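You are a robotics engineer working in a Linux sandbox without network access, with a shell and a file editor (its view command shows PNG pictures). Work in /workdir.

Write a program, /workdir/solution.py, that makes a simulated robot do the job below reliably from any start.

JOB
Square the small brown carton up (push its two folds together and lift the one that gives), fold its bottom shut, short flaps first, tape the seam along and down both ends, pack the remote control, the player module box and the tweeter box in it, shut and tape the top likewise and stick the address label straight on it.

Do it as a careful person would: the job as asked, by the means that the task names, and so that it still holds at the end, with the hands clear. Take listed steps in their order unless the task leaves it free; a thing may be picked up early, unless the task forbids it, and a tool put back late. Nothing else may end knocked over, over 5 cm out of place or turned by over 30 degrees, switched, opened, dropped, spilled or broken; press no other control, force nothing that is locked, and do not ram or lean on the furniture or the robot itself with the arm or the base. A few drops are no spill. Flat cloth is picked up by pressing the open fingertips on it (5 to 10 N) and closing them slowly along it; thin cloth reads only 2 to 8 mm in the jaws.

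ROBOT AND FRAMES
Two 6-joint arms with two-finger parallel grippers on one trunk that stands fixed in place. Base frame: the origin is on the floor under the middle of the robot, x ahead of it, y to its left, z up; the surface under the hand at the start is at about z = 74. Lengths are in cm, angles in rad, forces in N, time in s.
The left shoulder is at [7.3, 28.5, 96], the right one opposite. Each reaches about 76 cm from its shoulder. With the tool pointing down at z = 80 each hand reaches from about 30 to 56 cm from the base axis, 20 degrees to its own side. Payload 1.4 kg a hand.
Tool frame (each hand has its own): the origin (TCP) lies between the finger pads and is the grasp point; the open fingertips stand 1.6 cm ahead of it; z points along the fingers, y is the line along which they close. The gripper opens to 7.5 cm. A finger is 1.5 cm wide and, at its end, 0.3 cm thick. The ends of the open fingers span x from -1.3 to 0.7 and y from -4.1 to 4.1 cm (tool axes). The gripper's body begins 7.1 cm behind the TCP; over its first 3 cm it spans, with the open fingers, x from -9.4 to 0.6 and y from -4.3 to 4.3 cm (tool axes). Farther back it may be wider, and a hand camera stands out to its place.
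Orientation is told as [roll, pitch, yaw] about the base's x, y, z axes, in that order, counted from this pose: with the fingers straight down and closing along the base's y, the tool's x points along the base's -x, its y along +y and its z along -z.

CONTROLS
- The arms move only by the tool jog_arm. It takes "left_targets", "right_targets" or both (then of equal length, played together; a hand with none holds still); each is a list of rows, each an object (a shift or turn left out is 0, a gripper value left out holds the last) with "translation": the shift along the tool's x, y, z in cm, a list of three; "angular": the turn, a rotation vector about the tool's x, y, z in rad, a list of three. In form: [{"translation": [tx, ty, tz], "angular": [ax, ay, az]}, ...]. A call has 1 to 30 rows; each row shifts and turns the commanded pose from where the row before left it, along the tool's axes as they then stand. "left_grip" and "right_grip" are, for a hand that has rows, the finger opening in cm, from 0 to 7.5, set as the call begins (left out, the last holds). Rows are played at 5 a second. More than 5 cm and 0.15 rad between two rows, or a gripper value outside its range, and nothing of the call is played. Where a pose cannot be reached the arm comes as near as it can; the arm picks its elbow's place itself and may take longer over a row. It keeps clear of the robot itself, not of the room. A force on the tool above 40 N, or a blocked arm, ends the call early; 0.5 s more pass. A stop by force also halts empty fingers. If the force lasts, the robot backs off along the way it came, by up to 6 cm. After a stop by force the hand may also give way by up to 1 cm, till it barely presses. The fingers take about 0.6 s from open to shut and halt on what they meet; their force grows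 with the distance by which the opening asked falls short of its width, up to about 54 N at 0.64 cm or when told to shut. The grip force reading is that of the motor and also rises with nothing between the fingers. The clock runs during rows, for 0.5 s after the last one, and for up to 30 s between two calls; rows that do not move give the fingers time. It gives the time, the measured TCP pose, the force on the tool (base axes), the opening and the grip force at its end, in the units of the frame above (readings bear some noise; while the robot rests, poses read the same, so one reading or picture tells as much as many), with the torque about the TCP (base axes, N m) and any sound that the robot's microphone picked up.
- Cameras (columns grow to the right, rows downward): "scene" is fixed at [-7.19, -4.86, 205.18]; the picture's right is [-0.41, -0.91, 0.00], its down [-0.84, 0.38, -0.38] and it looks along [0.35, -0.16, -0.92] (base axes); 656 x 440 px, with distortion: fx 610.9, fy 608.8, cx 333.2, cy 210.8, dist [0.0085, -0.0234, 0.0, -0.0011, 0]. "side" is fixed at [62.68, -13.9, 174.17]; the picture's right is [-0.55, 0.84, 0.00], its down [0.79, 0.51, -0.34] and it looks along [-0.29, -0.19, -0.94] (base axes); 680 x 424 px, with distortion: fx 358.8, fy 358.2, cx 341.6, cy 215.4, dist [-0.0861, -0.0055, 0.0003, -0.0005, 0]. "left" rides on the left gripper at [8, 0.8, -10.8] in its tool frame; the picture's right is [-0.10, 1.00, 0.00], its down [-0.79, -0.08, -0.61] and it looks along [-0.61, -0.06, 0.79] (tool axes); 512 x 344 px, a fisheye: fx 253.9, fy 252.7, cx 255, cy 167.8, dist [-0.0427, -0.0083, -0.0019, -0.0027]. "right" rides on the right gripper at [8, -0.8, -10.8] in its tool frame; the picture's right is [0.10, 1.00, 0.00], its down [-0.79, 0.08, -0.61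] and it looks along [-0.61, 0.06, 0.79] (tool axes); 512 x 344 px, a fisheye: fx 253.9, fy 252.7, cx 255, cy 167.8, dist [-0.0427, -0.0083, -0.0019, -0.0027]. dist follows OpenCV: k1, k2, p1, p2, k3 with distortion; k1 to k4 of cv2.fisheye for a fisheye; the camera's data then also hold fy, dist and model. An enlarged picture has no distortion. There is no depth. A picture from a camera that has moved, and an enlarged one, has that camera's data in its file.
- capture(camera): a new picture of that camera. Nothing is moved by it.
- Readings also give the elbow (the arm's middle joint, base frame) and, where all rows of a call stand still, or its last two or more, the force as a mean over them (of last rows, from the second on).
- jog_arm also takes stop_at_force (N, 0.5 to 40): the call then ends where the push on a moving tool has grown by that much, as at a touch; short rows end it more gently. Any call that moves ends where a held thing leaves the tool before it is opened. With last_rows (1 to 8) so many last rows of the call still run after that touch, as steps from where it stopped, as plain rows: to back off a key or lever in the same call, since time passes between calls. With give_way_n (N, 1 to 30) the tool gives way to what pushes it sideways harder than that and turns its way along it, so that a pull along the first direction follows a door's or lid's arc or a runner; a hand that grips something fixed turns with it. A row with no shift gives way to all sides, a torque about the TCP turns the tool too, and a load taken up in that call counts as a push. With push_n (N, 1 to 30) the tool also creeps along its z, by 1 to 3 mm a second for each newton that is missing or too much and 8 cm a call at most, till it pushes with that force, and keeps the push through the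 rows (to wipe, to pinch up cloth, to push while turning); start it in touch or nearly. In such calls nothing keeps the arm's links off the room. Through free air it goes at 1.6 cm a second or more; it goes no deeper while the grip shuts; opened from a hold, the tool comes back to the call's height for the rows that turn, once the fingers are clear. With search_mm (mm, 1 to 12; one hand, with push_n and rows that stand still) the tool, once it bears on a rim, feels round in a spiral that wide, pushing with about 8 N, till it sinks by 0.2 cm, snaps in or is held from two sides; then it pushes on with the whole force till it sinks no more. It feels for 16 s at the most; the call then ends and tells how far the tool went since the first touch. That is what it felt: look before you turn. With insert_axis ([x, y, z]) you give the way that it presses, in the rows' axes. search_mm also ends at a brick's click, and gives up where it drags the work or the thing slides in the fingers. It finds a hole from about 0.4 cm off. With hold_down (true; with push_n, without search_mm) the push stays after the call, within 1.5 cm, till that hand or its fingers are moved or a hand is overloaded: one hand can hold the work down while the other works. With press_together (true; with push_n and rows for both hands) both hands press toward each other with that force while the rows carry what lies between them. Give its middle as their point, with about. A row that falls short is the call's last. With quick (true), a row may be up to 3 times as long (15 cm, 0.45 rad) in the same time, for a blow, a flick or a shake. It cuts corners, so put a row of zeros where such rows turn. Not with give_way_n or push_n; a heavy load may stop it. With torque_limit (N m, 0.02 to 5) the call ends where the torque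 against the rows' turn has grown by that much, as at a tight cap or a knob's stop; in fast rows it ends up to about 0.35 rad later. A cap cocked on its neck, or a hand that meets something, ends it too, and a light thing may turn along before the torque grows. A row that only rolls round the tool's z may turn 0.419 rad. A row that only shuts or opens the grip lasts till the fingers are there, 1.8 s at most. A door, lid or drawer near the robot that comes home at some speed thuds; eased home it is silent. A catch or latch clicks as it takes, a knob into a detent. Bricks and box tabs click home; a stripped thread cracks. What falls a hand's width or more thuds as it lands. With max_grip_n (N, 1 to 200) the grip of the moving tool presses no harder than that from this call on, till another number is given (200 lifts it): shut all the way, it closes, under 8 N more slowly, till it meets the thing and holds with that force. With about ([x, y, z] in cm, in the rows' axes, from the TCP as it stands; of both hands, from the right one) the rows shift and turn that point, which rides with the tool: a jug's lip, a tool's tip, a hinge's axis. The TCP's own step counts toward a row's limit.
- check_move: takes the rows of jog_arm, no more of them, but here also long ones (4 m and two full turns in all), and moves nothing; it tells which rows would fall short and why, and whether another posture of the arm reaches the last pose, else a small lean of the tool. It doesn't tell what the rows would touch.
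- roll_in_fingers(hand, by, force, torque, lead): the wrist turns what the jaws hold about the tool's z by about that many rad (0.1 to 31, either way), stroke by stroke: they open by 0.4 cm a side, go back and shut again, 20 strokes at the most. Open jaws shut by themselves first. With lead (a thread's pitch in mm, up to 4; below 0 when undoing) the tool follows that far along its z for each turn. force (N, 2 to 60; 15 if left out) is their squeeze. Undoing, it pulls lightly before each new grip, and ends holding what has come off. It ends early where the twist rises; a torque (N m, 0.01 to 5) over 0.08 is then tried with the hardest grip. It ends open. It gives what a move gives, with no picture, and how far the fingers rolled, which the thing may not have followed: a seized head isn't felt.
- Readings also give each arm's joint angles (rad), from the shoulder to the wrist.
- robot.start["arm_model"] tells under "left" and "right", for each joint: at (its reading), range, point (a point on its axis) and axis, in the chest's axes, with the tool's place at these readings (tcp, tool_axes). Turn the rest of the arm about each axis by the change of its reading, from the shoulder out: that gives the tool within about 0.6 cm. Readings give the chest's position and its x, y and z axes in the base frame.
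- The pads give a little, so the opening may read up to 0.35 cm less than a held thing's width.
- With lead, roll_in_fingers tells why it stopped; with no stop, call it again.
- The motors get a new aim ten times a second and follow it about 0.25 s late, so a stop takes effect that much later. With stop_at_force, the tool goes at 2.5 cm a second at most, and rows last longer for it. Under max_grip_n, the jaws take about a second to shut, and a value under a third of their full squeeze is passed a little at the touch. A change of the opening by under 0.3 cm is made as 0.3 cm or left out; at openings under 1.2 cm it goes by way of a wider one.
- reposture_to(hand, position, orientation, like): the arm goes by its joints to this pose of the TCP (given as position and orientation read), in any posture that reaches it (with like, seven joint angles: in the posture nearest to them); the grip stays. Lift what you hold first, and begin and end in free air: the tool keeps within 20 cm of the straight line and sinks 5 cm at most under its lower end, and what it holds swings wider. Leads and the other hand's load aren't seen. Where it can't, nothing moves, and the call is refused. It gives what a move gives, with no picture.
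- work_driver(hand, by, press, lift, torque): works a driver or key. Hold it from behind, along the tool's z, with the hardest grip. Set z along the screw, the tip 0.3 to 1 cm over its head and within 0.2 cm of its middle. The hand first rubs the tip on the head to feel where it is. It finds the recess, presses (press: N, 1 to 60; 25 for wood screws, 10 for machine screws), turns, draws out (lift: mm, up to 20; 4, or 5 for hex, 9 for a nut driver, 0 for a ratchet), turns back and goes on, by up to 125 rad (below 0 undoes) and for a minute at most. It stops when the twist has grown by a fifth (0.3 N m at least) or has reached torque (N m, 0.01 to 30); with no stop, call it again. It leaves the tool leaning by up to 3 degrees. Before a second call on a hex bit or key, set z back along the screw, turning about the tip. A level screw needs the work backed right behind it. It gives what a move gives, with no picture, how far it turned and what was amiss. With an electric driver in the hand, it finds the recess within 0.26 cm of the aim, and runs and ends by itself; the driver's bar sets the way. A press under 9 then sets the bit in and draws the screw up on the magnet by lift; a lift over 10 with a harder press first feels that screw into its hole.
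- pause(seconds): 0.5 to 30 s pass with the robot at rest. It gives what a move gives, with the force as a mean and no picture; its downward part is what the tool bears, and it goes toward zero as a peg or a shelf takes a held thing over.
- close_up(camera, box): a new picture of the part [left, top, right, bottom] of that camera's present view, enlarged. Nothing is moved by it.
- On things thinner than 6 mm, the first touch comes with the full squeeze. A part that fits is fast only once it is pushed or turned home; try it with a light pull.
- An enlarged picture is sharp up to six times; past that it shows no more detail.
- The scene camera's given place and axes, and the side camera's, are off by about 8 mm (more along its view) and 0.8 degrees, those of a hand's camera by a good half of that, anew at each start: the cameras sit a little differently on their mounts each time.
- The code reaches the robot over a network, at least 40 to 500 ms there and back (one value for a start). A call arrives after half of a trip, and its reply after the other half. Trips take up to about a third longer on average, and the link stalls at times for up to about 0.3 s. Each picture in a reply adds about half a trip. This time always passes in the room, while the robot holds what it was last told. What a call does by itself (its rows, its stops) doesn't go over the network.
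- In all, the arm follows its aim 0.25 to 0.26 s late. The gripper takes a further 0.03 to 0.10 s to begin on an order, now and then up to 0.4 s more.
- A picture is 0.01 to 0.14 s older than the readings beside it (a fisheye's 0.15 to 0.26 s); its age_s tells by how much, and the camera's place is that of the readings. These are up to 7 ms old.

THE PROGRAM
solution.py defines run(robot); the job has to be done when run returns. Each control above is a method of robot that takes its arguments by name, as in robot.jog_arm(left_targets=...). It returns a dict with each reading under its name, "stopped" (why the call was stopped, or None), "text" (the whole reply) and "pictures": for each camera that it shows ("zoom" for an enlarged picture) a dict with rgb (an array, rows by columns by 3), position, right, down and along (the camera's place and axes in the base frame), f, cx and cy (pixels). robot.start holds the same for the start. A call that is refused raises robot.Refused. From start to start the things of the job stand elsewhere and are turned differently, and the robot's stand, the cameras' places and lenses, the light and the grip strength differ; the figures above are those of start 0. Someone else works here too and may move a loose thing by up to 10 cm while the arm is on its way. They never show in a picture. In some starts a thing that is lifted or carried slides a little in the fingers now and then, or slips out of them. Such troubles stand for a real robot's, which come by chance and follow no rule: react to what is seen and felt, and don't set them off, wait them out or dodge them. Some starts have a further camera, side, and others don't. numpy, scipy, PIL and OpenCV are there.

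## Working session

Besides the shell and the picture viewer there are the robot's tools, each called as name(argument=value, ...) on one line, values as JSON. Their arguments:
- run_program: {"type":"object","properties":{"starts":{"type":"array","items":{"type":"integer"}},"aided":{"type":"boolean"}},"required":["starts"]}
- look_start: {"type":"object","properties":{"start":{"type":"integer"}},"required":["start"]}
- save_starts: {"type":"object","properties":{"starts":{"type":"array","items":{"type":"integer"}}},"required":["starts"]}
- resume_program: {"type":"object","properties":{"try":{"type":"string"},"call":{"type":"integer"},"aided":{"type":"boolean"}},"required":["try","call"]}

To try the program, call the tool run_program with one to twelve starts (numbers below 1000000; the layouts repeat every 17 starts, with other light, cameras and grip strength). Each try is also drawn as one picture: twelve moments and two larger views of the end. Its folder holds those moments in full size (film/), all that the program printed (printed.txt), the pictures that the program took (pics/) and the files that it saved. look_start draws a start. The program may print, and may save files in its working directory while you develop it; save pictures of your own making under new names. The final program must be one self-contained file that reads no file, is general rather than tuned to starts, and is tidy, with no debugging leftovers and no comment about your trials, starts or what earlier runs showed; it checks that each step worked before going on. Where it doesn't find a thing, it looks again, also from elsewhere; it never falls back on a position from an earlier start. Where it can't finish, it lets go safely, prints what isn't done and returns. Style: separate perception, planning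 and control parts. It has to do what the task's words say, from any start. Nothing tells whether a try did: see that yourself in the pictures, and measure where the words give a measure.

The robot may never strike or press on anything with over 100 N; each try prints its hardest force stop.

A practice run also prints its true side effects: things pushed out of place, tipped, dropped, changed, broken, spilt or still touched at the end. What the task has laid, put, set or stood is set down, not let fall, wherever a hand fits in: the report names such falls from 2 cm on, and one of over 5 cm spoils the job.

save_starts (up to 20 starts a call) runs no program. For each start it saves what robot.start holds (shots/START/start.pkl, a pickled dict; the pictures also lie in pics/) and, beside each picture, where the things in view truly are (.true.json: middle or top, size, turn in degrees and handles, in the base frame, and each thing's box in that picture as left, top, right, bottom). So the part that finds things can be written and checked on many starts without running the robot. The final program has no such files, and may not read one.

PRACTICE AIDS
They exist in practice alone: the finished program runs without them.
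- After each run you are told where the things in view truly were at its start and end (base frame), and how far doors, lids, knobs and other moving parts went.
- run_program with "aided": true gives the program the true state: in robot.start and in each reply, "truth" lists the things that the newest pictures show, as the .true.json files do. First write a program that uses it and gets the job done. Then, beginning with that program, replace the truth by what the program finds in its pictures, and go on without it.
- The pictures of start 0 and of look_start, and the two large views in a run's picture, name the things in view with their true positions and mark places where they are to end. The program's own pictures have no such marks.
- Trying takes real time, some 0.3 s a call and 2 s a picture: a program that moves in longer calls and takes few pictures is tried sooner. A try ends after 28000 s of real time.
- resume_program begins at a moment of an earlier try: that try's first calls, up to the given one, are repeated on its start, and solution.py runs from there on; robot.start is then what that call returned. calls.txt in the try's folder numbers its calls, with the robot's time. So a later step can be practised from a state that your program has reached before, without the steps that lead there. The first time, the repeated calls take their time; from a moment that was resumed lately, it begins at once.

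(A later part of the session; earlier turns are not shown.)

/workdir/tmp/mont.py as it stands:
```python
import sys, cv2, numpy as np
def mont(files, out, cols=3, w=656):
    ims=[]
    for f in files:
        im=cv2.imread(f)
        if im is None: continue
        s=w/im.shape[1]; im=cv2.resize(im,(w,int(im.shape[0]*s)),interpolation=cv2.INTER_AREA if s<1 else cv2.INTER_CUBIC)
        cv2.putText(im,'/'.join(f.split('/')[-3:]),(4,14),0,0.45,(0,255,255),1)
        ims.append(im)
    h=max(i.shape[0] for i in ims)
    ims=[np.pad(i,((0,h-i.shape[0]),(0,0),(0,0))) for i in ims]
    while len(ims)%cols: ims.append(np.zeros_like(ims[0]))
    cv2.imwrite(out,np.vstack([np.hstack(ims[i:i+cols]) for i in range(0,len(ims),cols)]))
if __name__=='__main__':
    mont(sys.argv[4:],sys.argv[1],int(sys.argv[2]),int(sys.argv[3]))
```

View /workdir/tmp/a.png

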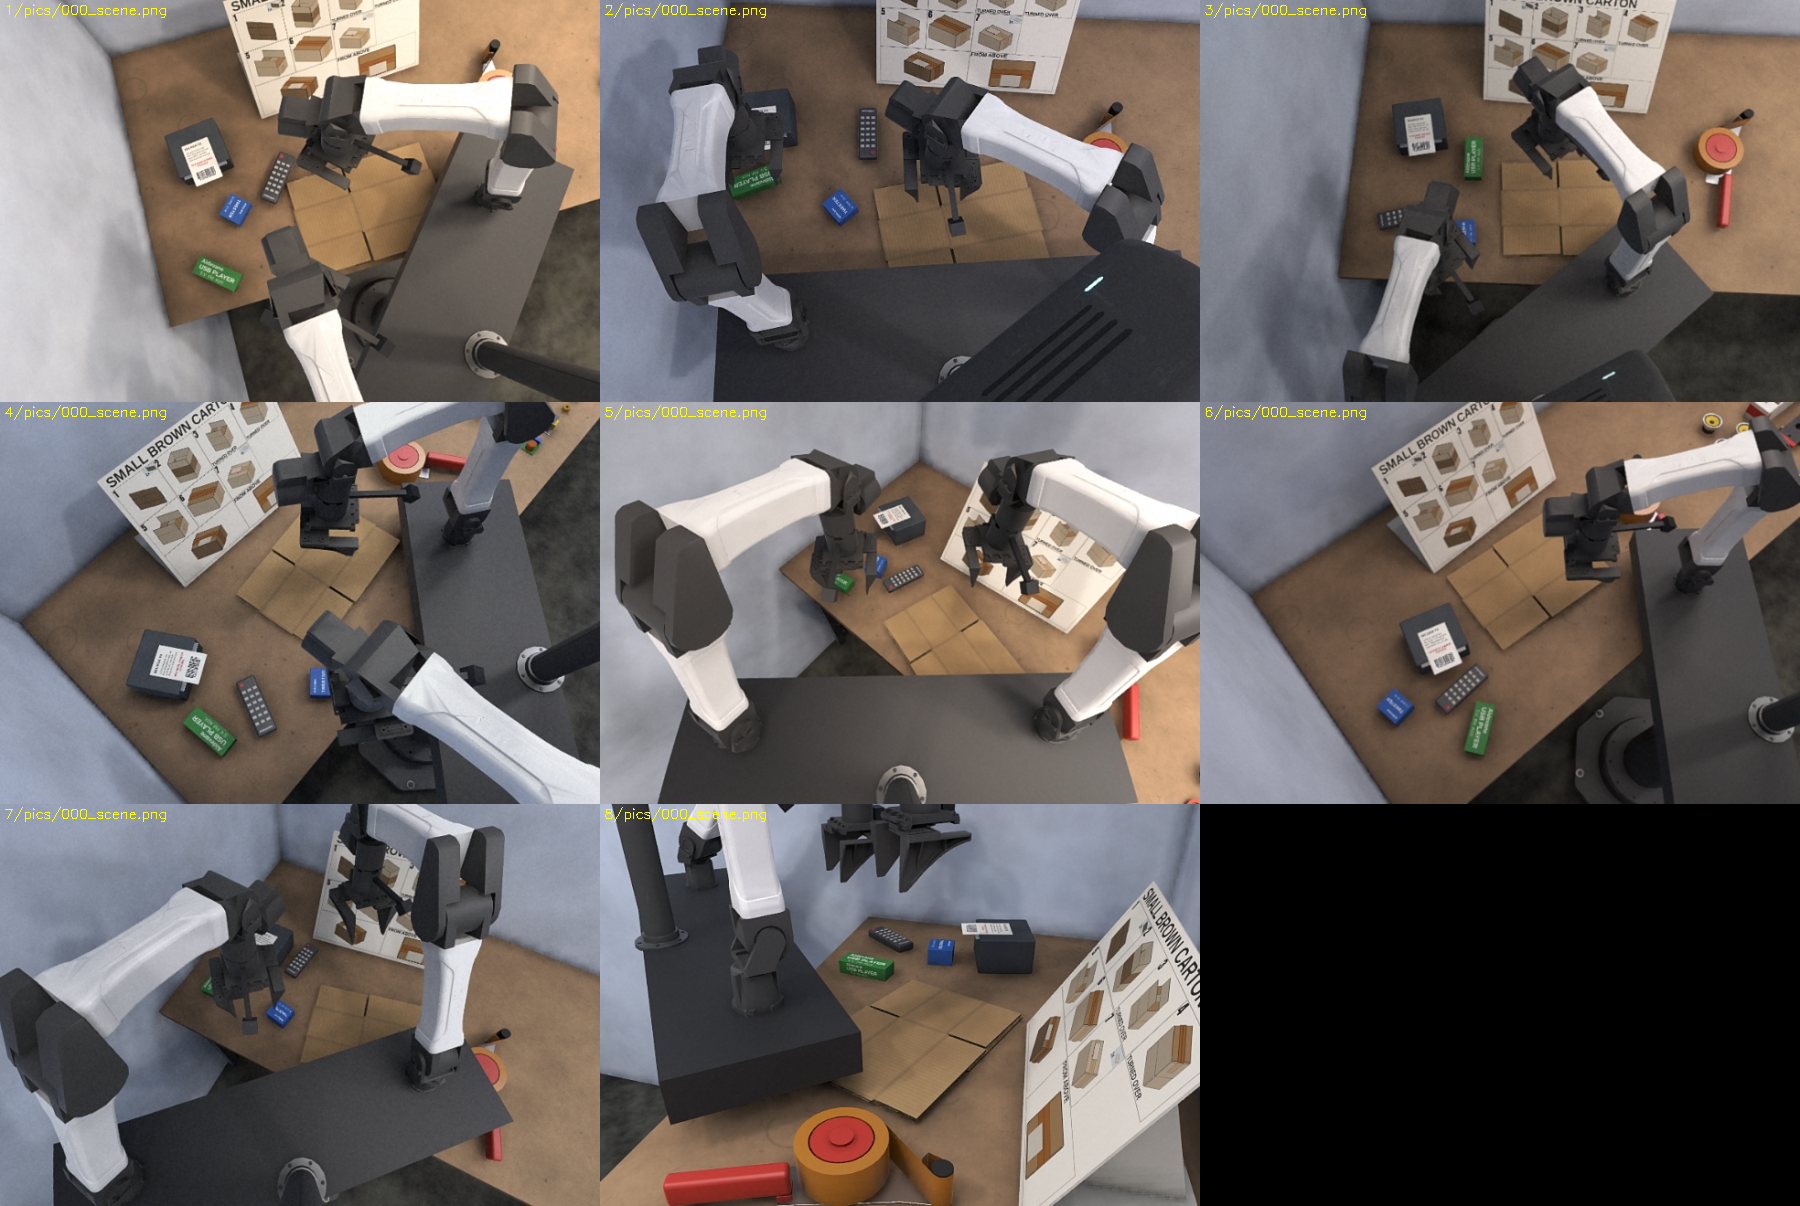

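View /workdir/tmp/b.png

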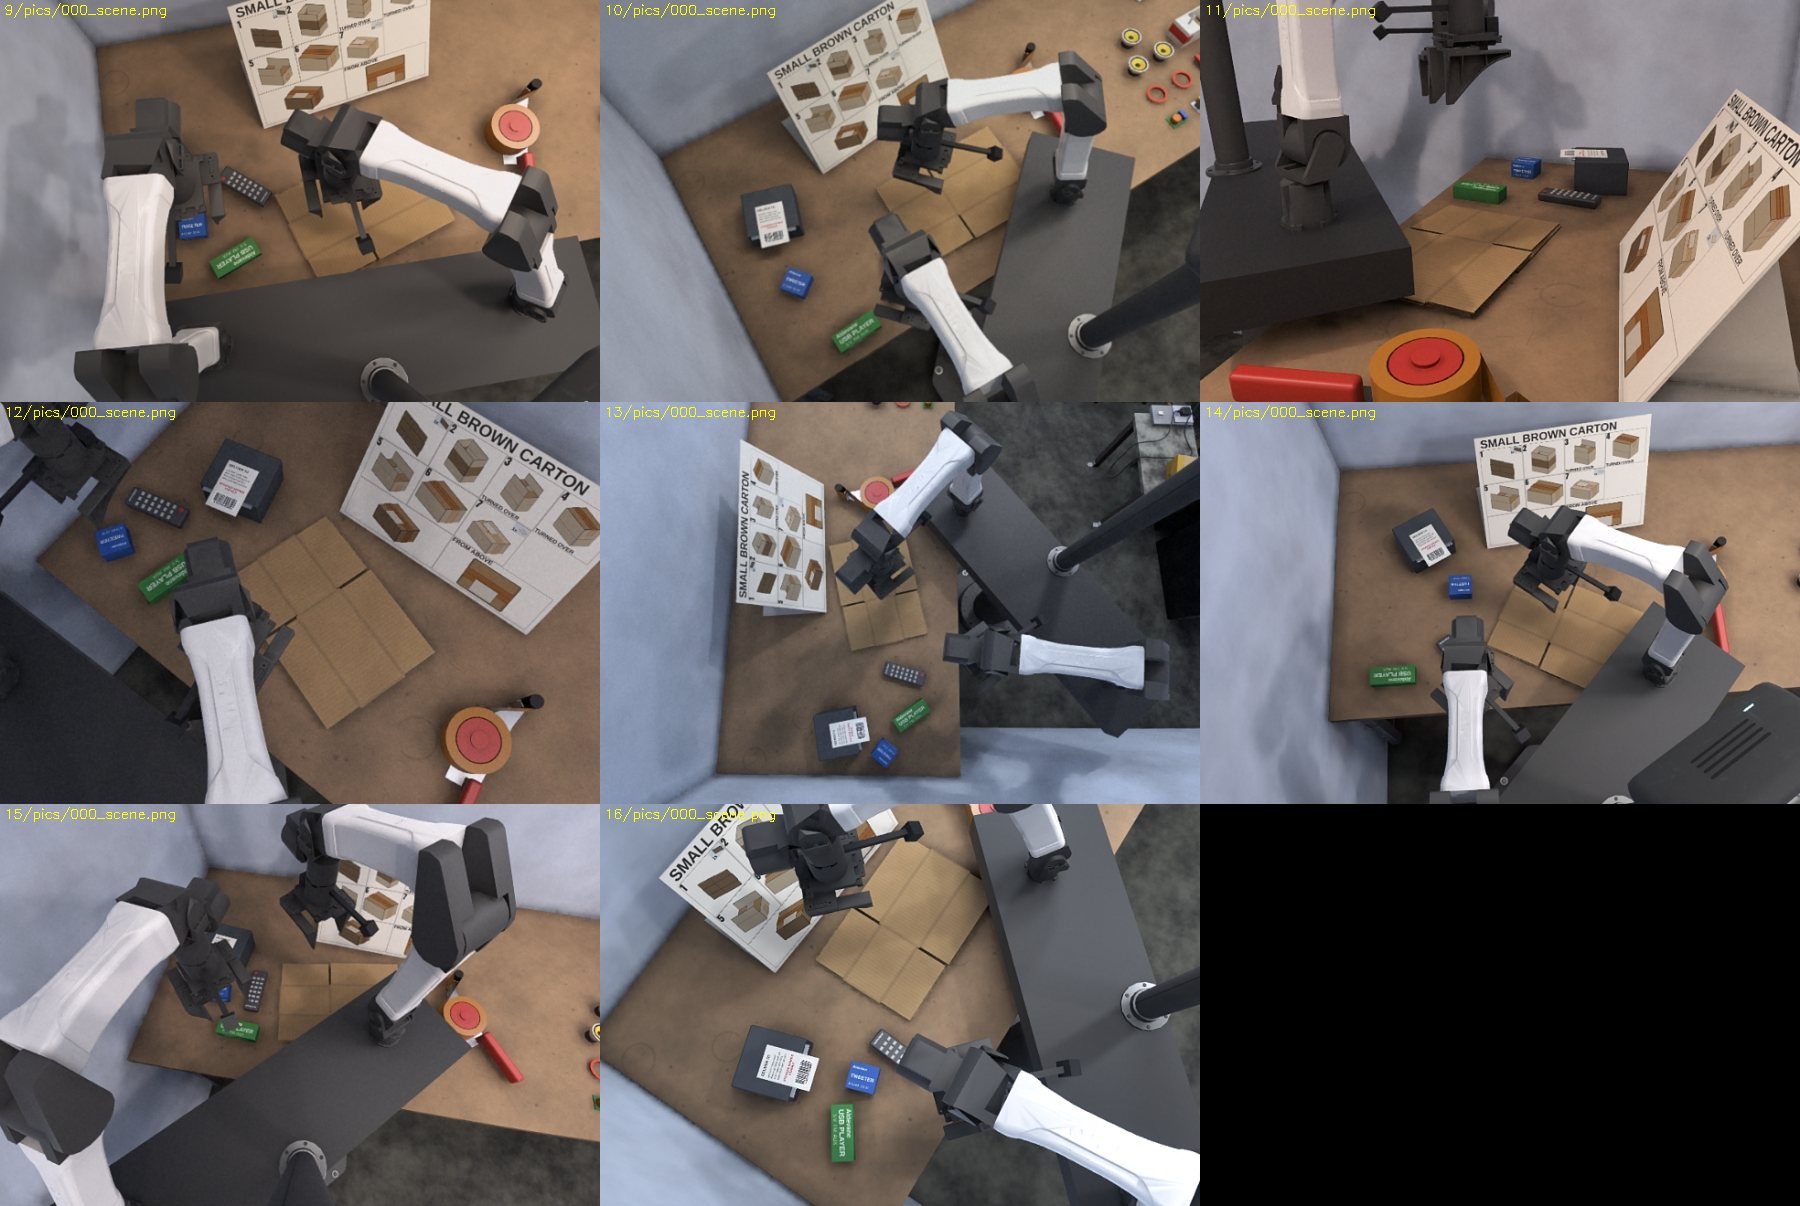

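```bash
cd /workdir; cat > solution.py <<'E'
import os, json, time
import numpy as np
def run(robot):
    print(os.getcwd(), os.listdir('.'))
    print([m for m in dir(robot) if not m.startswith('_')])
    for t in robot.start.get('truth', []): print(t)
    r = robot.reposture_to(hand='right', position=[25,-5,105], orientation=[0,0,0.5]) if False else None
    r = robot.close_up(camera='scene', box=[500,5,720,150])
    print(r['text'])
    print({k:v for k,v in r['pictures']['zoom'].items() if k!='rgb'}, r['pictures']['zoom']['rgb'].shape)
    print(r.keys())
E
python3 -c "
import pickle
for s in range(17):
    st=pickle.load(open(f'shots/{s}/start.pkl','rb'))
    print(s,[(c,p['rgb'].shape,p['f']) for c,p in st['pictures'].items()])
"
python3 tmp/mont.py tmp/a.png 2 900 shots/{8,11,12,3}/pics/000_scene.png
```

```text
0 [('scene', (440, 656, 3), 610.9), ('right', (344, 512, 3), 253.9), ('left', (344, 512, 3), 253.9), ('side', (424, 680, 3), 358.8)]
1 [('scene', (440, 656, 3), 485.7), ('right', (344, 512, 3), 253.9), ('left', (344, 512, 3), 253.9), ('side', (424, 680, 3), 485.7)]
2 [('scene', (440, 656, 3), 538.1), ('right', (344, 512, 3), 253.9), ('left', (344, 512, 3), 253.9), ('side', (424, 680, 3), 534.6)]
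3 [('scene', (440, 656, 3), 610.9), ('right', (344, 512, 3), 253.9), ('left', (344, 512, 3), 253.9), ('side', (424, 680, 3), 472.0)]
4 [('scene', (440, 656, 3), 491.0), ('right', (344, 512, 3), 253.9), ('left', (344, 512, 3), 253.9), ('side', (424, 680, 3), 468.8)]
5 [('scene', (440, 656, 3), 310.4), ('right', (344, 512, 3), 253.9), ('left', (344, 512, 3), 253.9), ('side', (424, 680, 3), 493.6)]
6 [('scene', (440, 656, 3), 550.0), ('right', (344, 512, 3), 253.9), ('left', (344, 512, 3), 253.9), ('side', (424, 680, 3), 534.6)]
7 [('scene', (440, 656, 3), 318.7), ('right', (344, 512, 3), 253.9), ('left', (344, 512, 3), 253.9), ('side', (424, 680, 3), 455.7)]
8 [('scene', (440, 656, 3), 592.9), ('right', (344, 512, 3), 253.9), ('left', (344, 512, 3), 253.9), ('side', (424, 680, 3), 534.6)]
9 [('scene', (440, 656, 3), 506.0), ('right', (344, 512, 3), 253.9), ('left', (344, 512, 3), 253.9), ('side', (424, 680, 3), 532.4)]
10 [('scene', (440, 656, 3), 610.9), ('right', (344, 512, 3), 253.9), ('left', (344, 512, 3), 253.9), ('side', (424, 680, 3), 534.6)]
11 [('scene', (440, 656, 3), 584.6), ('right', (344, 512, 3), 253.9), ('left', (344, 512, 3), 253.9), ('side', (424, 680, 3), 450.1)]
12 [('scene', (440, 656, 3), 610.9), ('right', (344, 512, 3), 253.9), ('left', (344, 512, 3), 253.9), ('side', (424, 680, 3), 534.6)]
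13 [('scene', (440, 656, 3), 390.5), ('right', (344, 512, 3), 253.9), ('left', (344, 512, 3), 253.9), ('side', (424, 680, 3), 534.6)]
14 [('scene', (440, 656, 3), 610.9), ('right', (344, 512, 3), 253.9), ('left', (344, 512, 3), 253.9), ('side', (424, 680, 3), 534.6)]
15 [('scene', (440, 656, 3), 319.6), ('right', (344, 512, 3), 253.9), ('left', (344, 512, 3), 253.9), ('side', (424, 680, 3), 396.7)]
16 [('scene', (440, 656, 3), 549.9), ('right', (344, 512, 3), 253.9), ('left', (344, 512, 3), 253.9), ('side', (424, 680, 3), 534.6)]
```

View /workdir/tmp/a.png

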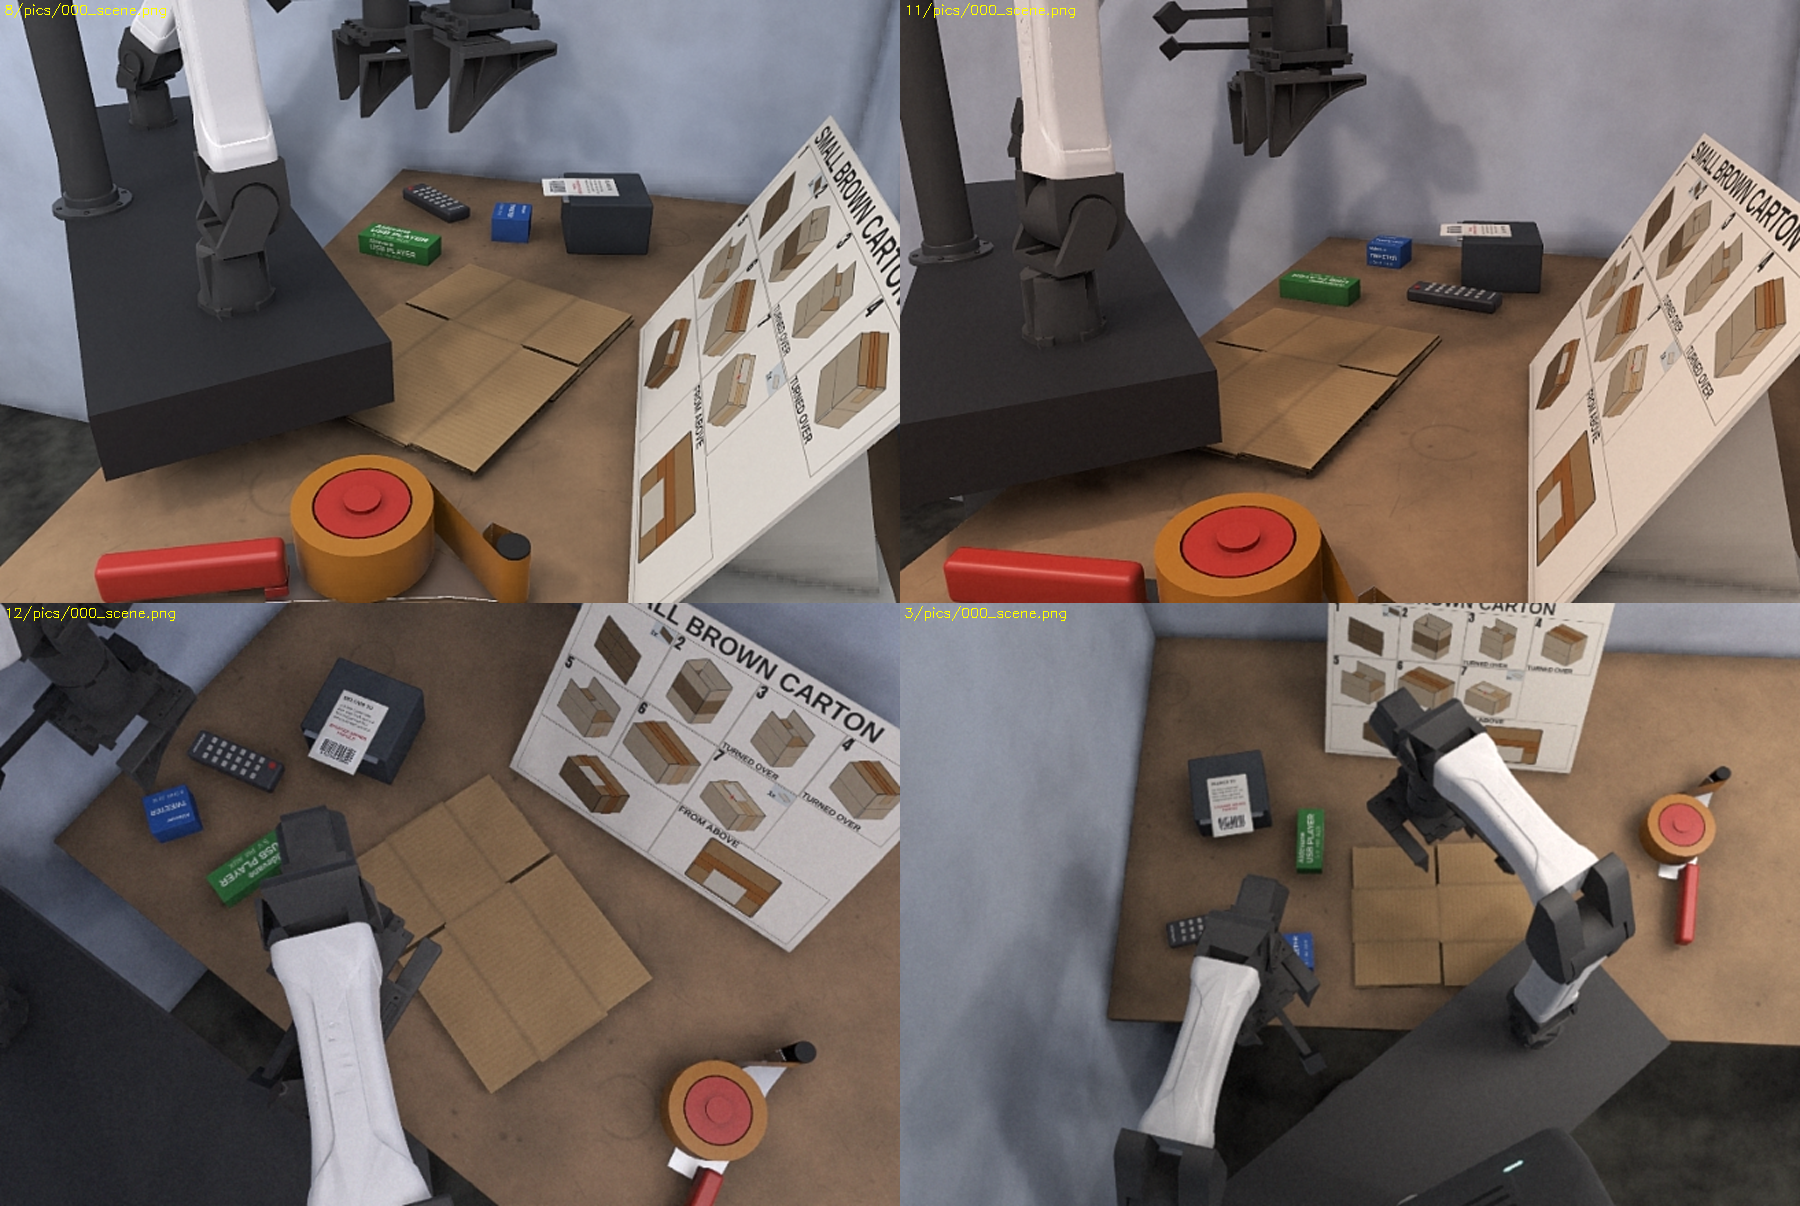

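```bash
cd /workdir; cat > solution.py <<'E'
import os, json, time
import numpy as np
def run(robot):
    print(os.getcwd(), os.listdir('.'))
    print([m for m in dir(robot) if not m.startswith('_')])
    for t in robot.start.get('truth', []): print(t)
    for box in ([370,0,656,190],[370,90,656,280],[460,300,620,440],[210,30,320,140]):
        r = robot.close_up(camera='scene', box=box)
    print(r['text'])
    print({k:v for k,v in r['pictures']['zoom'].items() if k!='rgb'}, r['pictures']['zoom']['rgb'].shape)
    print(r.keys())
    r = robot.jog_arm(left_targets=[{'translation':[0,0,-1]}]*2)
    print(r['text']); print(r.keys(), r['pictures'].keys())
E
```

```text
(no output)
```

run_program(starts=[12], aided=true)

```text
start 12: the program ran to its end; ended at 4 s after 5 calls; force stops 0; side effects: none; picture: runs/002_start12/film.png
truly, at the start (base frame, cm): remote control middle [46.0, 34.4, 74.9], turned -169.0 degrees; small brown carton inside top [45.6, 2.7, 81.3], turned -110.0 degrees; player module box middle [35.8, 23.0, 75.4], turned 163.0 degrees; tweeter box middle [35.4, 35.7, 75.8], turned 145.0 degrees; address label middle [55.7, 22.3, 81.5], turned -79.0 degrees; small brown carton back bottom flap middle [37.0, -9.1, 75.1], turned to 0.0 degrees (shut 90.0, open 0.0); small brown carton right bottom flap middle [36.4, -12.1, 74.4], turned to -0.0 degrees (shut 90.0, open 0.0); small brown carton front bottom flap middle [41.7, 4.1, 74.2], turned to 0.0 degrees (shut 90.0, open 0.0); small brown carton left bottom flap middle [43.1, 6.8, 74.8], turned to 0.0 degrees (shut 90.0, open 0.0); small brown carton back wall middle [44.9, -11.9, 75.1], turned to 178.0 degrees (shut 90.0, open 0.0); small brown carton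 left wall middle [50.6, 4.1, 74.8], turned to 2.0 degrees (shut 90.0, open 0.0); label feeder middle [58.9, 22.9, 77.7], turned -79.0 degrees; small brown carton back top flap middle [52.8, -14.7, 75.1], turned to 0.0 degrees (shut 90.0, open 0.0); small brown carton front top flap middle [57.5, -1.5, 74.2], turned to 0.0 degrees (shut 90.0, open 0.0); small brown carton left top flap middle [58.2, 1.4, 74.8], turned to 0.0 degrees (shut 90.0, open 0.0); red tape gun middle [39.8, -39.8, 76.9], turned 7.0 degrees
truly, at the end (base frame, cm): remote control middle [46.0, 34.4, 74.9], turned -169.0 degrees; small brown carton inside top [45.6, 2.7, 81.3], turned -110.0 degrees; player module box middle [35.8, 23.0, 75.4], turned 163.0 degrees; tweeter box middle [35.4, 35.7, 75.8], turned 145.0 degrees; address label middle [55.7, 22.3, 81.5], turned -79.0 degrees; small brown carton back bottom flap middle [37.0, -9.1, 75.1], turned to 0.0 degrees (shut 90.0, open 0.0); small brown carton right bottom flap middle [36.4, -12.1, 74.4], turned to -0.0 degrees (shut 90.0, open 0.0); small brown carton front bottom flap middle [41.7, 4.1, 74.2], turned to 0.0 degrees (shut 90.0, open 0.0); small brown carton left bottom flap middle [43.1, 6.8, 74.8], turned to 0.0 degrees (shut 90.0, open 0.0); small brown carton back wall middle [44.9, -11.9, 75.1], turned to 178.0 degrees (shut 90.0, open 0.0); small brown carton left wall middle [50.6, 4.1, 74.8], turned to 2.0 degrees (shut 90.0, open 0.0); label feeder middle [58.9, 22.9, 77.7], turned -79.0 degrees; small brown carton back top flap middle [52.8, -14.7, 75.1], turned to 0.0 degrees (shut 90.0, open 0.0); small brown carton front top flap middle [57.5, -1.5, 74.2], turned to 0.0 degrees (shut 90.0, open 0.0); small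 brown carton left top flap middle [58.2, 1.4, 74.8], turned to 0.0 degrees (shut 90.0, open 0.0); red tape gun middle [39.8, -39.8, 76.9], turned 7.0 degrees
truly, parts that move: small brown carton back bottom flap turns from 90 (shut) to 0 (open) degrees: 0 at the start, 0 to 0 on the way, 0 at the end; small brown carton right bottom flap turns from 90 (shut) to 0 (open) degrees: -0 at the start, -0 to -0 on the way, -0 at the end; small brown carton front bottom flap turns from 90 (shut) to 0 (open) degrees: 0 at the start, 0 to 0 on the way, 0 at the end; small brown carton left bottom flap turns from 90 (shut) to 0 (open) degrees: 0 at the start, 0 to 0 on the way, 0 at the end; small brown carton back wall turns from 90 (shut) to 0 (open) degrees: 178 at the start, 178 to 178 on the way, 178 at the end; small brown carton left wall turns from 90 (shut) to 0 (open) degrees: 2 at the start, 2 to 2 on the way, 2 at the end; small brown carton back top flap turns from 90 (shut) to 0 (open) degrees: 0 at the start, 0 to 0 on the way, 0 at the end; small brown carton front top flap turns from 90 (shut) to 0 (open) degrees: 0 at the start, 0 to 0 on the way, 0 at the end
2.0, 11.8, 7.5], 'yaw': -79.0, 'tilt': 0, 'foot_top_z': [74.0, 81.5]}
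{'name': 'small brown carton back top flap', 'centre': [52.8, -14.7, 75.1], 'handles': [[55.4, -15.6, 75.1]], 'moves': 'turns', 'axis': [0.34, 0.94, 0.0], 'pivot': [49.5, -13.5, 75.1], 'now': 0.0, 'shut_open': [90.0, 0.0]}
{'name': 'small brown carton front top flap', 'centre': [57.5, -1.5, 74.2], 'handles': [[60.1, -2.5, 74.2]], 'moves': 'turns', 'axis': [-0.34, -0.94, 0.0], 'pivot': [54.2, -0.3, 74.2], 'now': 0.0, 'shut_open': [90.0, 0.0]}
{'name': 'small brown carton left top flap', 'centre': [58.2, 1.4, 74.8], 'handles': [[60.7, 0.5, 74.8]], 'moves': 'turns', 'axis': [0.33, 0.94, -0.03], 'pivot': [54.8, 2.6, 74.8], 'now': 0.0, 'shut_open': [90.0, 0.0]}
{'name': 'red tape gun', 'centre': [39.8, -39.8, 76.9], 'size': [30.7, 12.5, 5.8], 'yaw': 7.0, 'tilt': 0, 'foot_top_z': [74.0, 79.8], 'handles': [[30.7, -42.6, 76.9]]}
4.02 times; it has an f, cx and cy of its own
{'position': array([ 24.55, -17.71, 174.66]), 'right': array([ 0.5735, -0.8192,  0.    ]), 'down': array([-0.7825, -0.5478, -0.296 ]), 'along': array([ 0.2425,  0.1697, -0.9552]), 'f': 2456.9, 'cx': 601.9, 'cy': 729.1, 'age_s': 0.04} (444, 656, 3)
dict_keys(['stopped', 'text', '4.02 times; it has an f, cx and cy of its own', 'truth', 'pictures'])
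clock: 3.8
left_position: [33.96, 33.58, 97.29]
left_orientation: [-0.01, 0.022, -0.009]
left_ft_force: [-6.7, -0.2, -4.5]
left_torque: [0.0, -0.07, -0.01]
left_grip_width: 7.5
left_grip_force: 0.1
left_joint angles: [-0.113, 0.227, 0.0, 1.606, 1.335, 1.562, -0.122]
left_elbow: [13.9, 30.89, 121.7]
right_position: [27.28, -1.46, 95.32]
right_orientation: [-0.007, -0.002, 0.004]
right_ft_force: [0.2, -0.4, 1.2]
right_torque: [0.0, 0.0, 0.02]
right_grip_width: 7.5
right_grip_force: 0.0
right_joint angles: [0.841, 0.443, 0.0, 1.388, 1.316, 1.576, 0.838]
right_elbow: [14.9, -20.1, 119.9]
left joints allow a turn about the tool's z of: [1.92, -2.269]
chest position: [0.01, 0.0, 96.01]
chest axes: [[1.0, 0.0, 0.0], [0.0, 1.0, 0.0], [0.0, 0.0, 1.0]]
dict_keys(['stopped', 'text', 'clock', 'left_position', 'left_orientation', 'left_ft_force', 'left_torque', 'left_grip_width', 'left_grip_force', 'left_joint angles', 'left_elbow', 'right_position', 'right_orientation', 'right_ft_force', 'right_torque', 'right_grip_width', 'right_grip_force', 'right_joint angles', 'right_elbow', "left joints allow a turn about the tool's z of", 'chest position', 'chest axes', 'truth', 'pictures']) dict_keys([])
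```

```bash
cd /workdir; ls runs runs/002_start12 runs/002_start12/*/; head -c 1200 runs/002_start12/printed.txt; cat runs/002_start12/calls.txt; python3 tmp/mont.py tmp/a.png 2 900 runs/002_start12/pics/*zoom*.png
```

```text
runs:
002_start12

runs/002_start12:
calls.txt
film
film.png
pics
printed.txt
solution.py

runs/002_start12/film/:
00_0s.png
01_0s.png
02_0s.png
03_0s.png
04_0s.png
05_0s.png
06_4s.png
07_4s.png
08_4s.png
09_4s.png
10_4s.png
11_4s.png

runs/002_start12/pics/:
000_left.json
000_left.png
000_right.json
000_right.png
000_scene.json
000_scene.png
000_side.json
000_side.png
001_zoom.json
001_zoom.png
002_zoom.json
002_zoom.png
003_zoom.json
003_zoom.png
004_zoom.json
004_zoom.png
/workdir/runs/002_start12 ['.link', 'solution.py', 'printed.txt', 'pics']
['Refused', 'start']
{'name': 'remote control', 'centre': [46.0, 34.4, 74.9], 'size': [4.2, 12.5, 1.9], 'yaw': -169.0, 'tilt': 0, 'foot_top_z': [74.0, 75.9]}
{'name': 'small brown carton inside', 'top': [45.6, 2.7, 81.3], 'size': [18.8, 12.8], 'yaw': -110.0}
{'name': 'player module box', 'centre': [35.8, 23.0, 75.4], 'size': [10.5, 4.2, 2.8], 'yaw': 163.0, 'tilt': 0, 'foot_top_z': [74.0, 76.8]}
{'name': 'tweeter box', 'centre': [35.4, 35.7, 75.8], 'size': [5.6, 5.2, 3.6], 'yaw': 145.0, 'tilt': 0, 'foot_top_z': [74.0, 77.6]}
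{'name': 'address label', 'centre': [55.7, 22.3, 81.5], 'size': [6.2, 10.0, 0.0], 'yaw': -79.0, 'tilt': 0, 'foot_top_z': [81.4, 81.6]}
{'name': 'small brown carton back bottom flap', 'centre': [37.0, -9.1, 75.1], 'handles': [[33.4, -11.2, 75.1]], 'moves': 'turns', 'axis': [-0.34, -0.94, 0.0], 'pivot': [40.4, -10.3, 75.1], 'now': 0.0, 'shut_open': [90.0, 0.0]}
{'name': 'small brown carton right bottom flap', 'centre': [36.4, -12.1, 74.4], 'handles': [[34.6, -9.1, 74.3]], 'moves': 'turns', 'axis': [0.33, 0.94, -0.03], 'pivot': [39.7, -13.3, 74.4], 'now': -0.0, 'shut_open': [90.0, 0.0]}
{'nam1 0.3 s close_up
2 0.9 s close_up
3 1.5 s close_up
4 2.2 s close_up
5 3.8 s jog_arm
```

View /workdir/tmp/a.png

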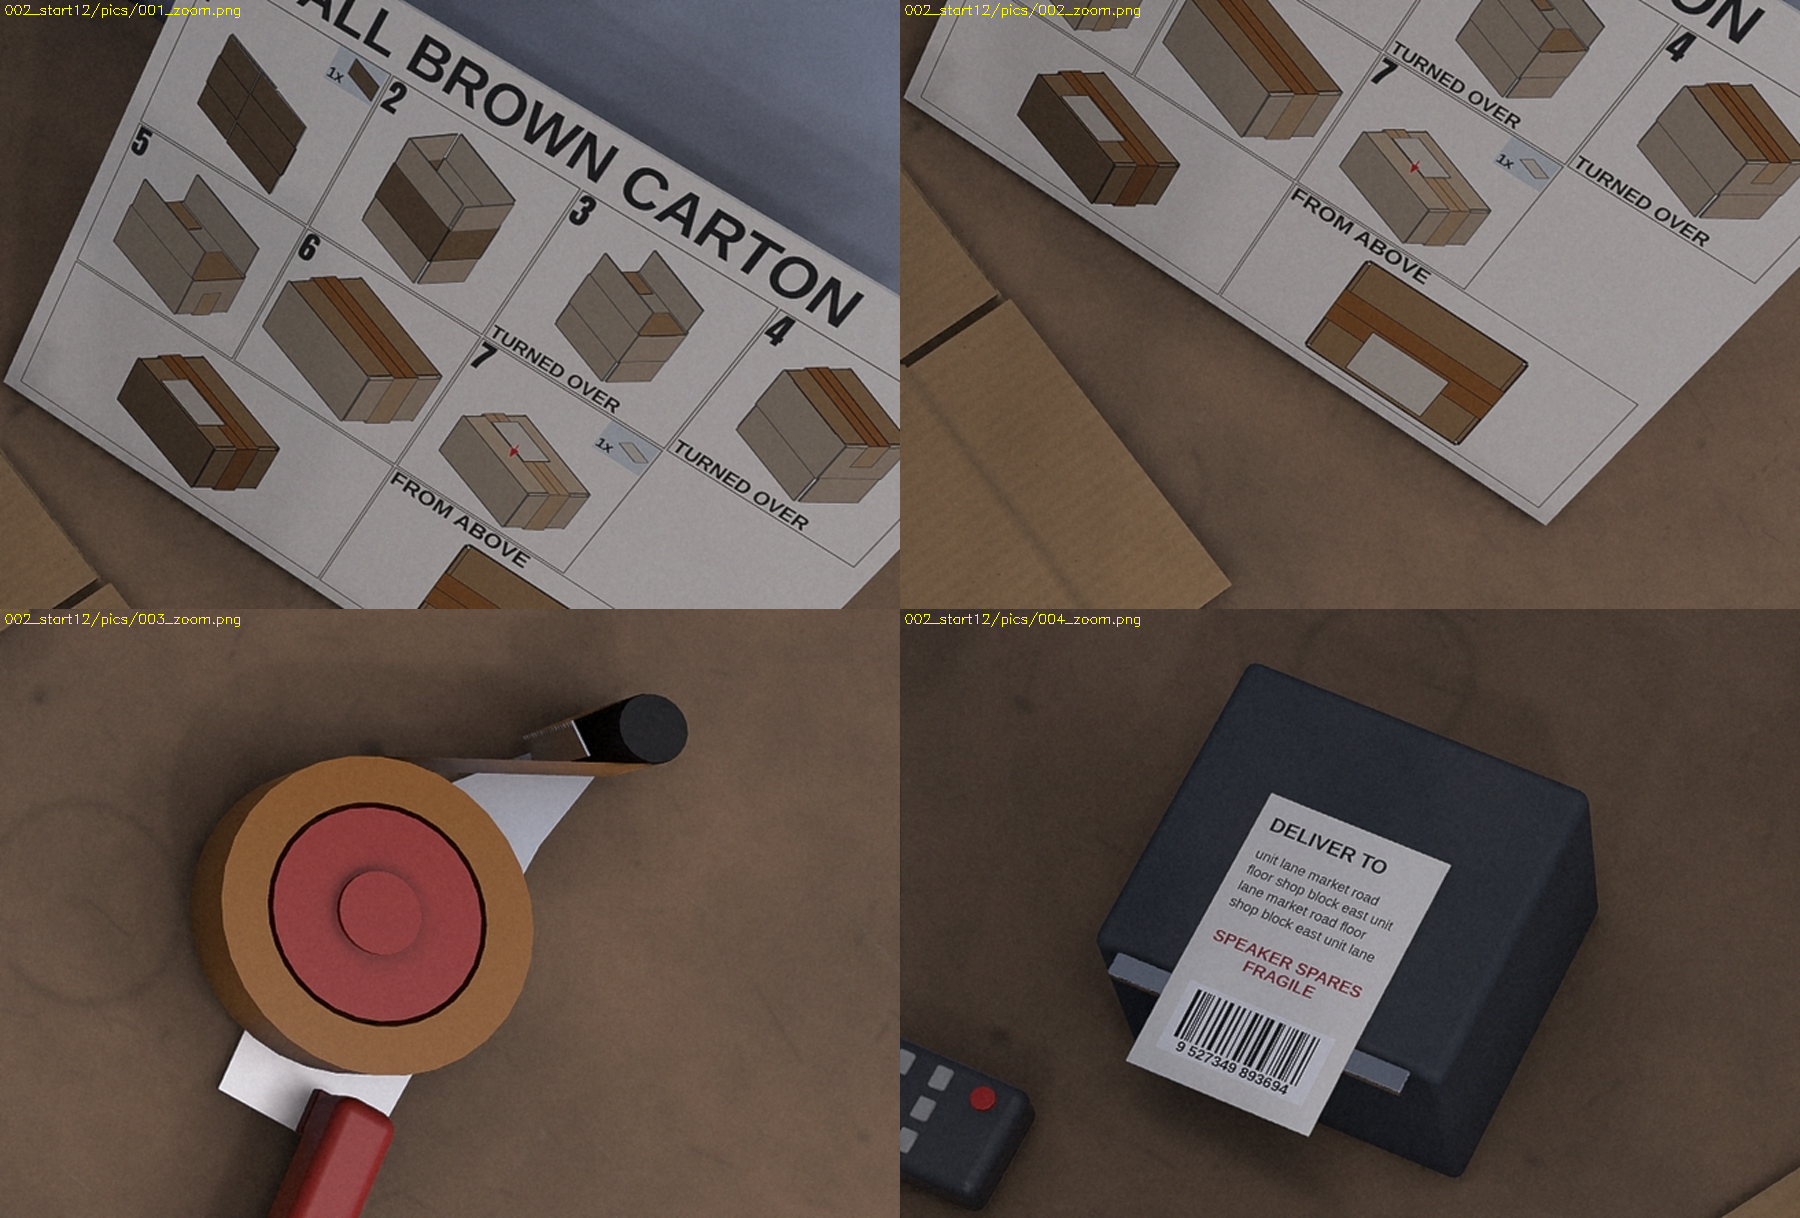

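View /workdir/runs/002_start12/film.png

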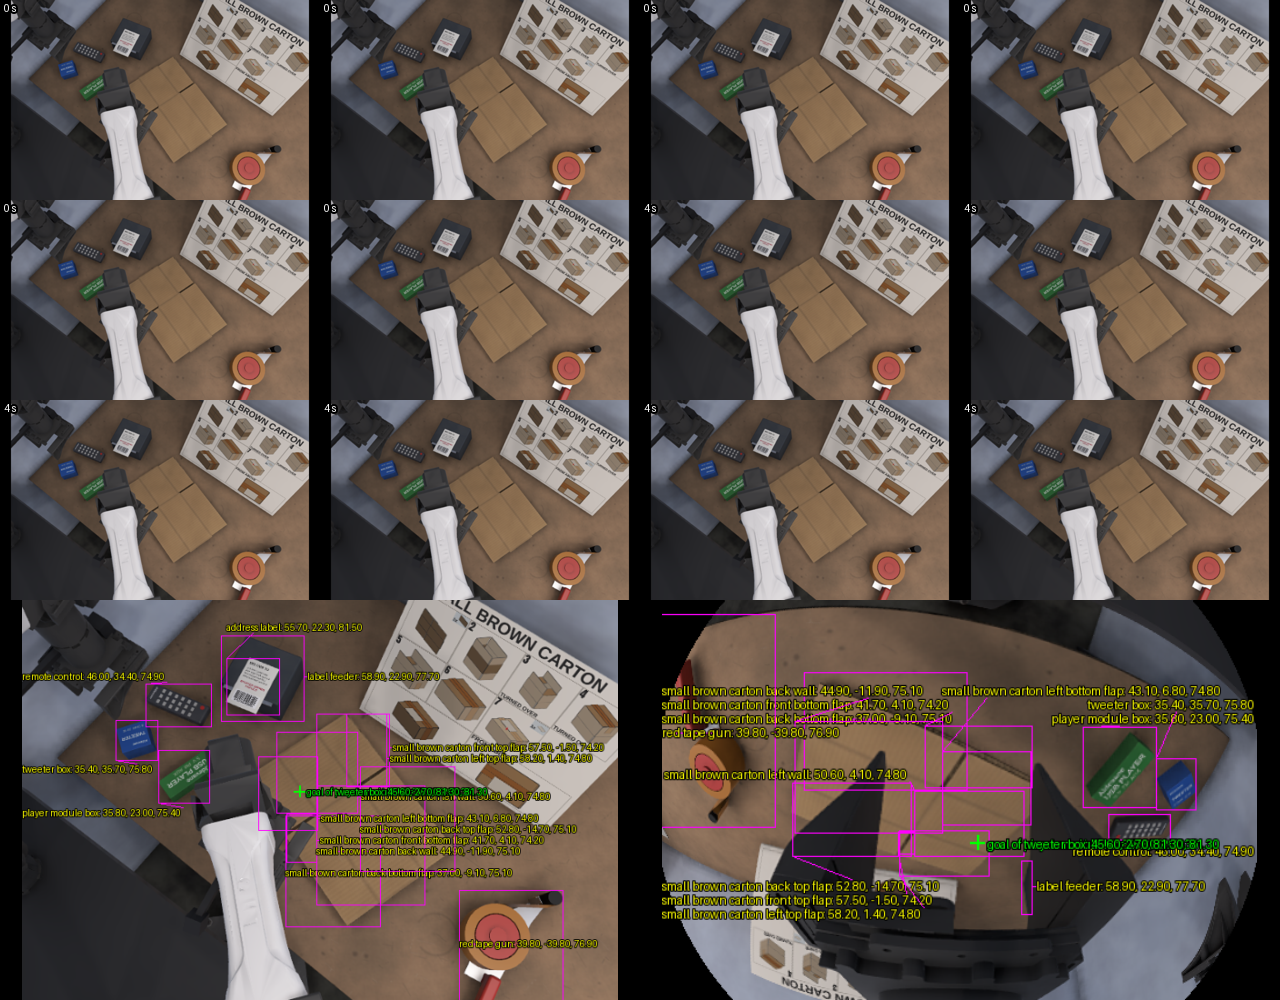

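save_starts(starts=[17,18,19,20,21,22,23,24,25,26,27,28,29,30,31,32,33])

```text
shots/17: start.pkl, pics/000_scene.true.json, pics/000_right.true.json, pics/000_left.true.json, pics/000_side.true.json
shots/18: start.pkl, pics/000_scene.true.json, pics/000_right.true.json, pics/000_left.true.json, pics/000_side.true.json
shots/19: start.pkl, pics/000_scene.true.json, pics/000_right.true.json, pics/000_left.true.json, pics/000_side.true.json
shots/20: start.pkl, pics/000_scene.true.json, pics/000_right.true.json, pics/000_left.true.json, pics/000_side.true.json
shots/21: start.pkl, pics/000_scene.true.json, pics/000_right.true.json, pics/000_left.true.json, pics/000_side.true.json
shots/22: start.pkl, pics/000_scene.true.json, pics/000_right.true.json, pics/000_left.true.json, pics/000_side.true.json
shots/23: start.pkl, pics/000_scene.true.json, pics/000_right.true.json, pics/000_left.true.json, pics/000_side.true.json
shots/24: start.pkl, pics/000_scene.true.json, pics/000_right.true.json, pics/000_left.true.json, pics/000_side.true.json
shots/25: start.pkl, pics/000_scene.true.json, pics/000_right.true.json, pics/000_left.true.json, pics/000_side.true.json
shots/26: start.pkl, pics/000_scene.true.json, pics/000_right.true.json, pics/000_left.true.json, pics/000_side.true.json
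shots/27: start.pkl, pics/000_scene.true.json, pics/000_right.true.json, pics/000_left.true.json, pics/000_side.true.json
shots/28: start.pkl, pics/000_scene.true.json, pics/000_right.true.json, pics/000_left.true.json, pics/000_side.true.json
shots/29: start.pkl, pics/000_scene.true.json, pics/000_right.true.json, pics/000_left.true.json, pics/000_side.true.json
shots/30: start.pkl, pics/000_scene.true.json, pics/000_right.true.json, pics/000_left.true.json, pics/000_side.true.json
shots/31: start.pkl, pics/000_scene.true.json, pics/000_right.true.json, pics/000_left.true.json, pics/000_side.true.json
shots/32: start.pkl, pics/000_scene.true.json, pics/000_right.true.json, pics/000_left.true.json, pics/000_side.true.json
shots/33: start.pkl, pics/000_scene.true.json, pics/000_right.true.json, pics/000_left.true.json, pics/000_side.true.json
```

save_starts(starts=[34,35,36,37,38,39,40,41,42,43,44,45,46,47,48,49,50])

```text
shots/34: start.pkl, pics/000_scene.true.json, pics/000_right.true.json, pics/000_left.true.json, pics/000_side.true.json
shots/35: start.pkl, pics/000_scene.true.json, pics/000_right.true.json, pics/000_left.true.json, pics/000_side.true.json
shots/36: start.pkl, pics/000_scene.true.json, pics/000_right.true.json, pics/000_left.true.json, pics/000_side.true.json
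shots/37: start.pkl, pics/000_scene.true.json, pics/000_right.true.json, pics/000_left.true.json, pics/000_side.true.json
shots/38: start.pkl, pics/000_scene.true.json, pics/000_right.true.json, pics/000_left.true.json, pics/000_side.true.json
shots/39: start.pkl, pics/000_scene.true.json, pics/000_right.true.json, pics/000_left.true.json, pics/000_side.true.json
shots/40: start.pkl, pics/000_scene.true.json, pics/000_right.true.json, pics/000_left.true.json, pics/000_side.true.json
shots/41: start.pkl, pics/000_scene.true.json, pics/000_right.true.json, pics/000_left.true.json, pics/000_side.true.json
shots/42: start.pkl, pics/000_scene.true.json, pics/000_right.true.json, pics/000_left.true.json, pics/000_side.true.json
shots/43: start.pkl, pics/000_scene.true.json, pics/000_right.true.json, pics/000_left.true.json, pics/000_side.true.json
shots/44: start.pkl, pics/000_scene.true.json, pics/000_right.true.json, pics/000_left.true.json, pics/000_side.true.json
shots/45: start.pkl, pics/000_scene.true.json, pics/000_right.true.json, pics/000_left.true.json, pics/000_side.true.json
shots/46: start.pkl, pics/000_scene.true.json, pics/000_right.true.json, pics/000_left.true.json, pics/000_side.true.json
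shots/47: start.pkl, pics/000_scene.true.json, pics/000_right.true.json, pics/000_left.true.json, pics/000_side.true.json
shots/48: start.pkl, pics/000_scene.true.json, pics/000_right.true.json, pics/000_left.true.json, pics/000_side.true.json
shots/49: start.pkl, pics/000_scene.true.json, pics/000_right.true.json, pics/000_left.true.json, pics/000_side.true.json
shots/50: start.pkl, pics/000_scene.true.json, pics/000_right.true.json, pics/000_left.true.json, pics/000_side.true.json
```

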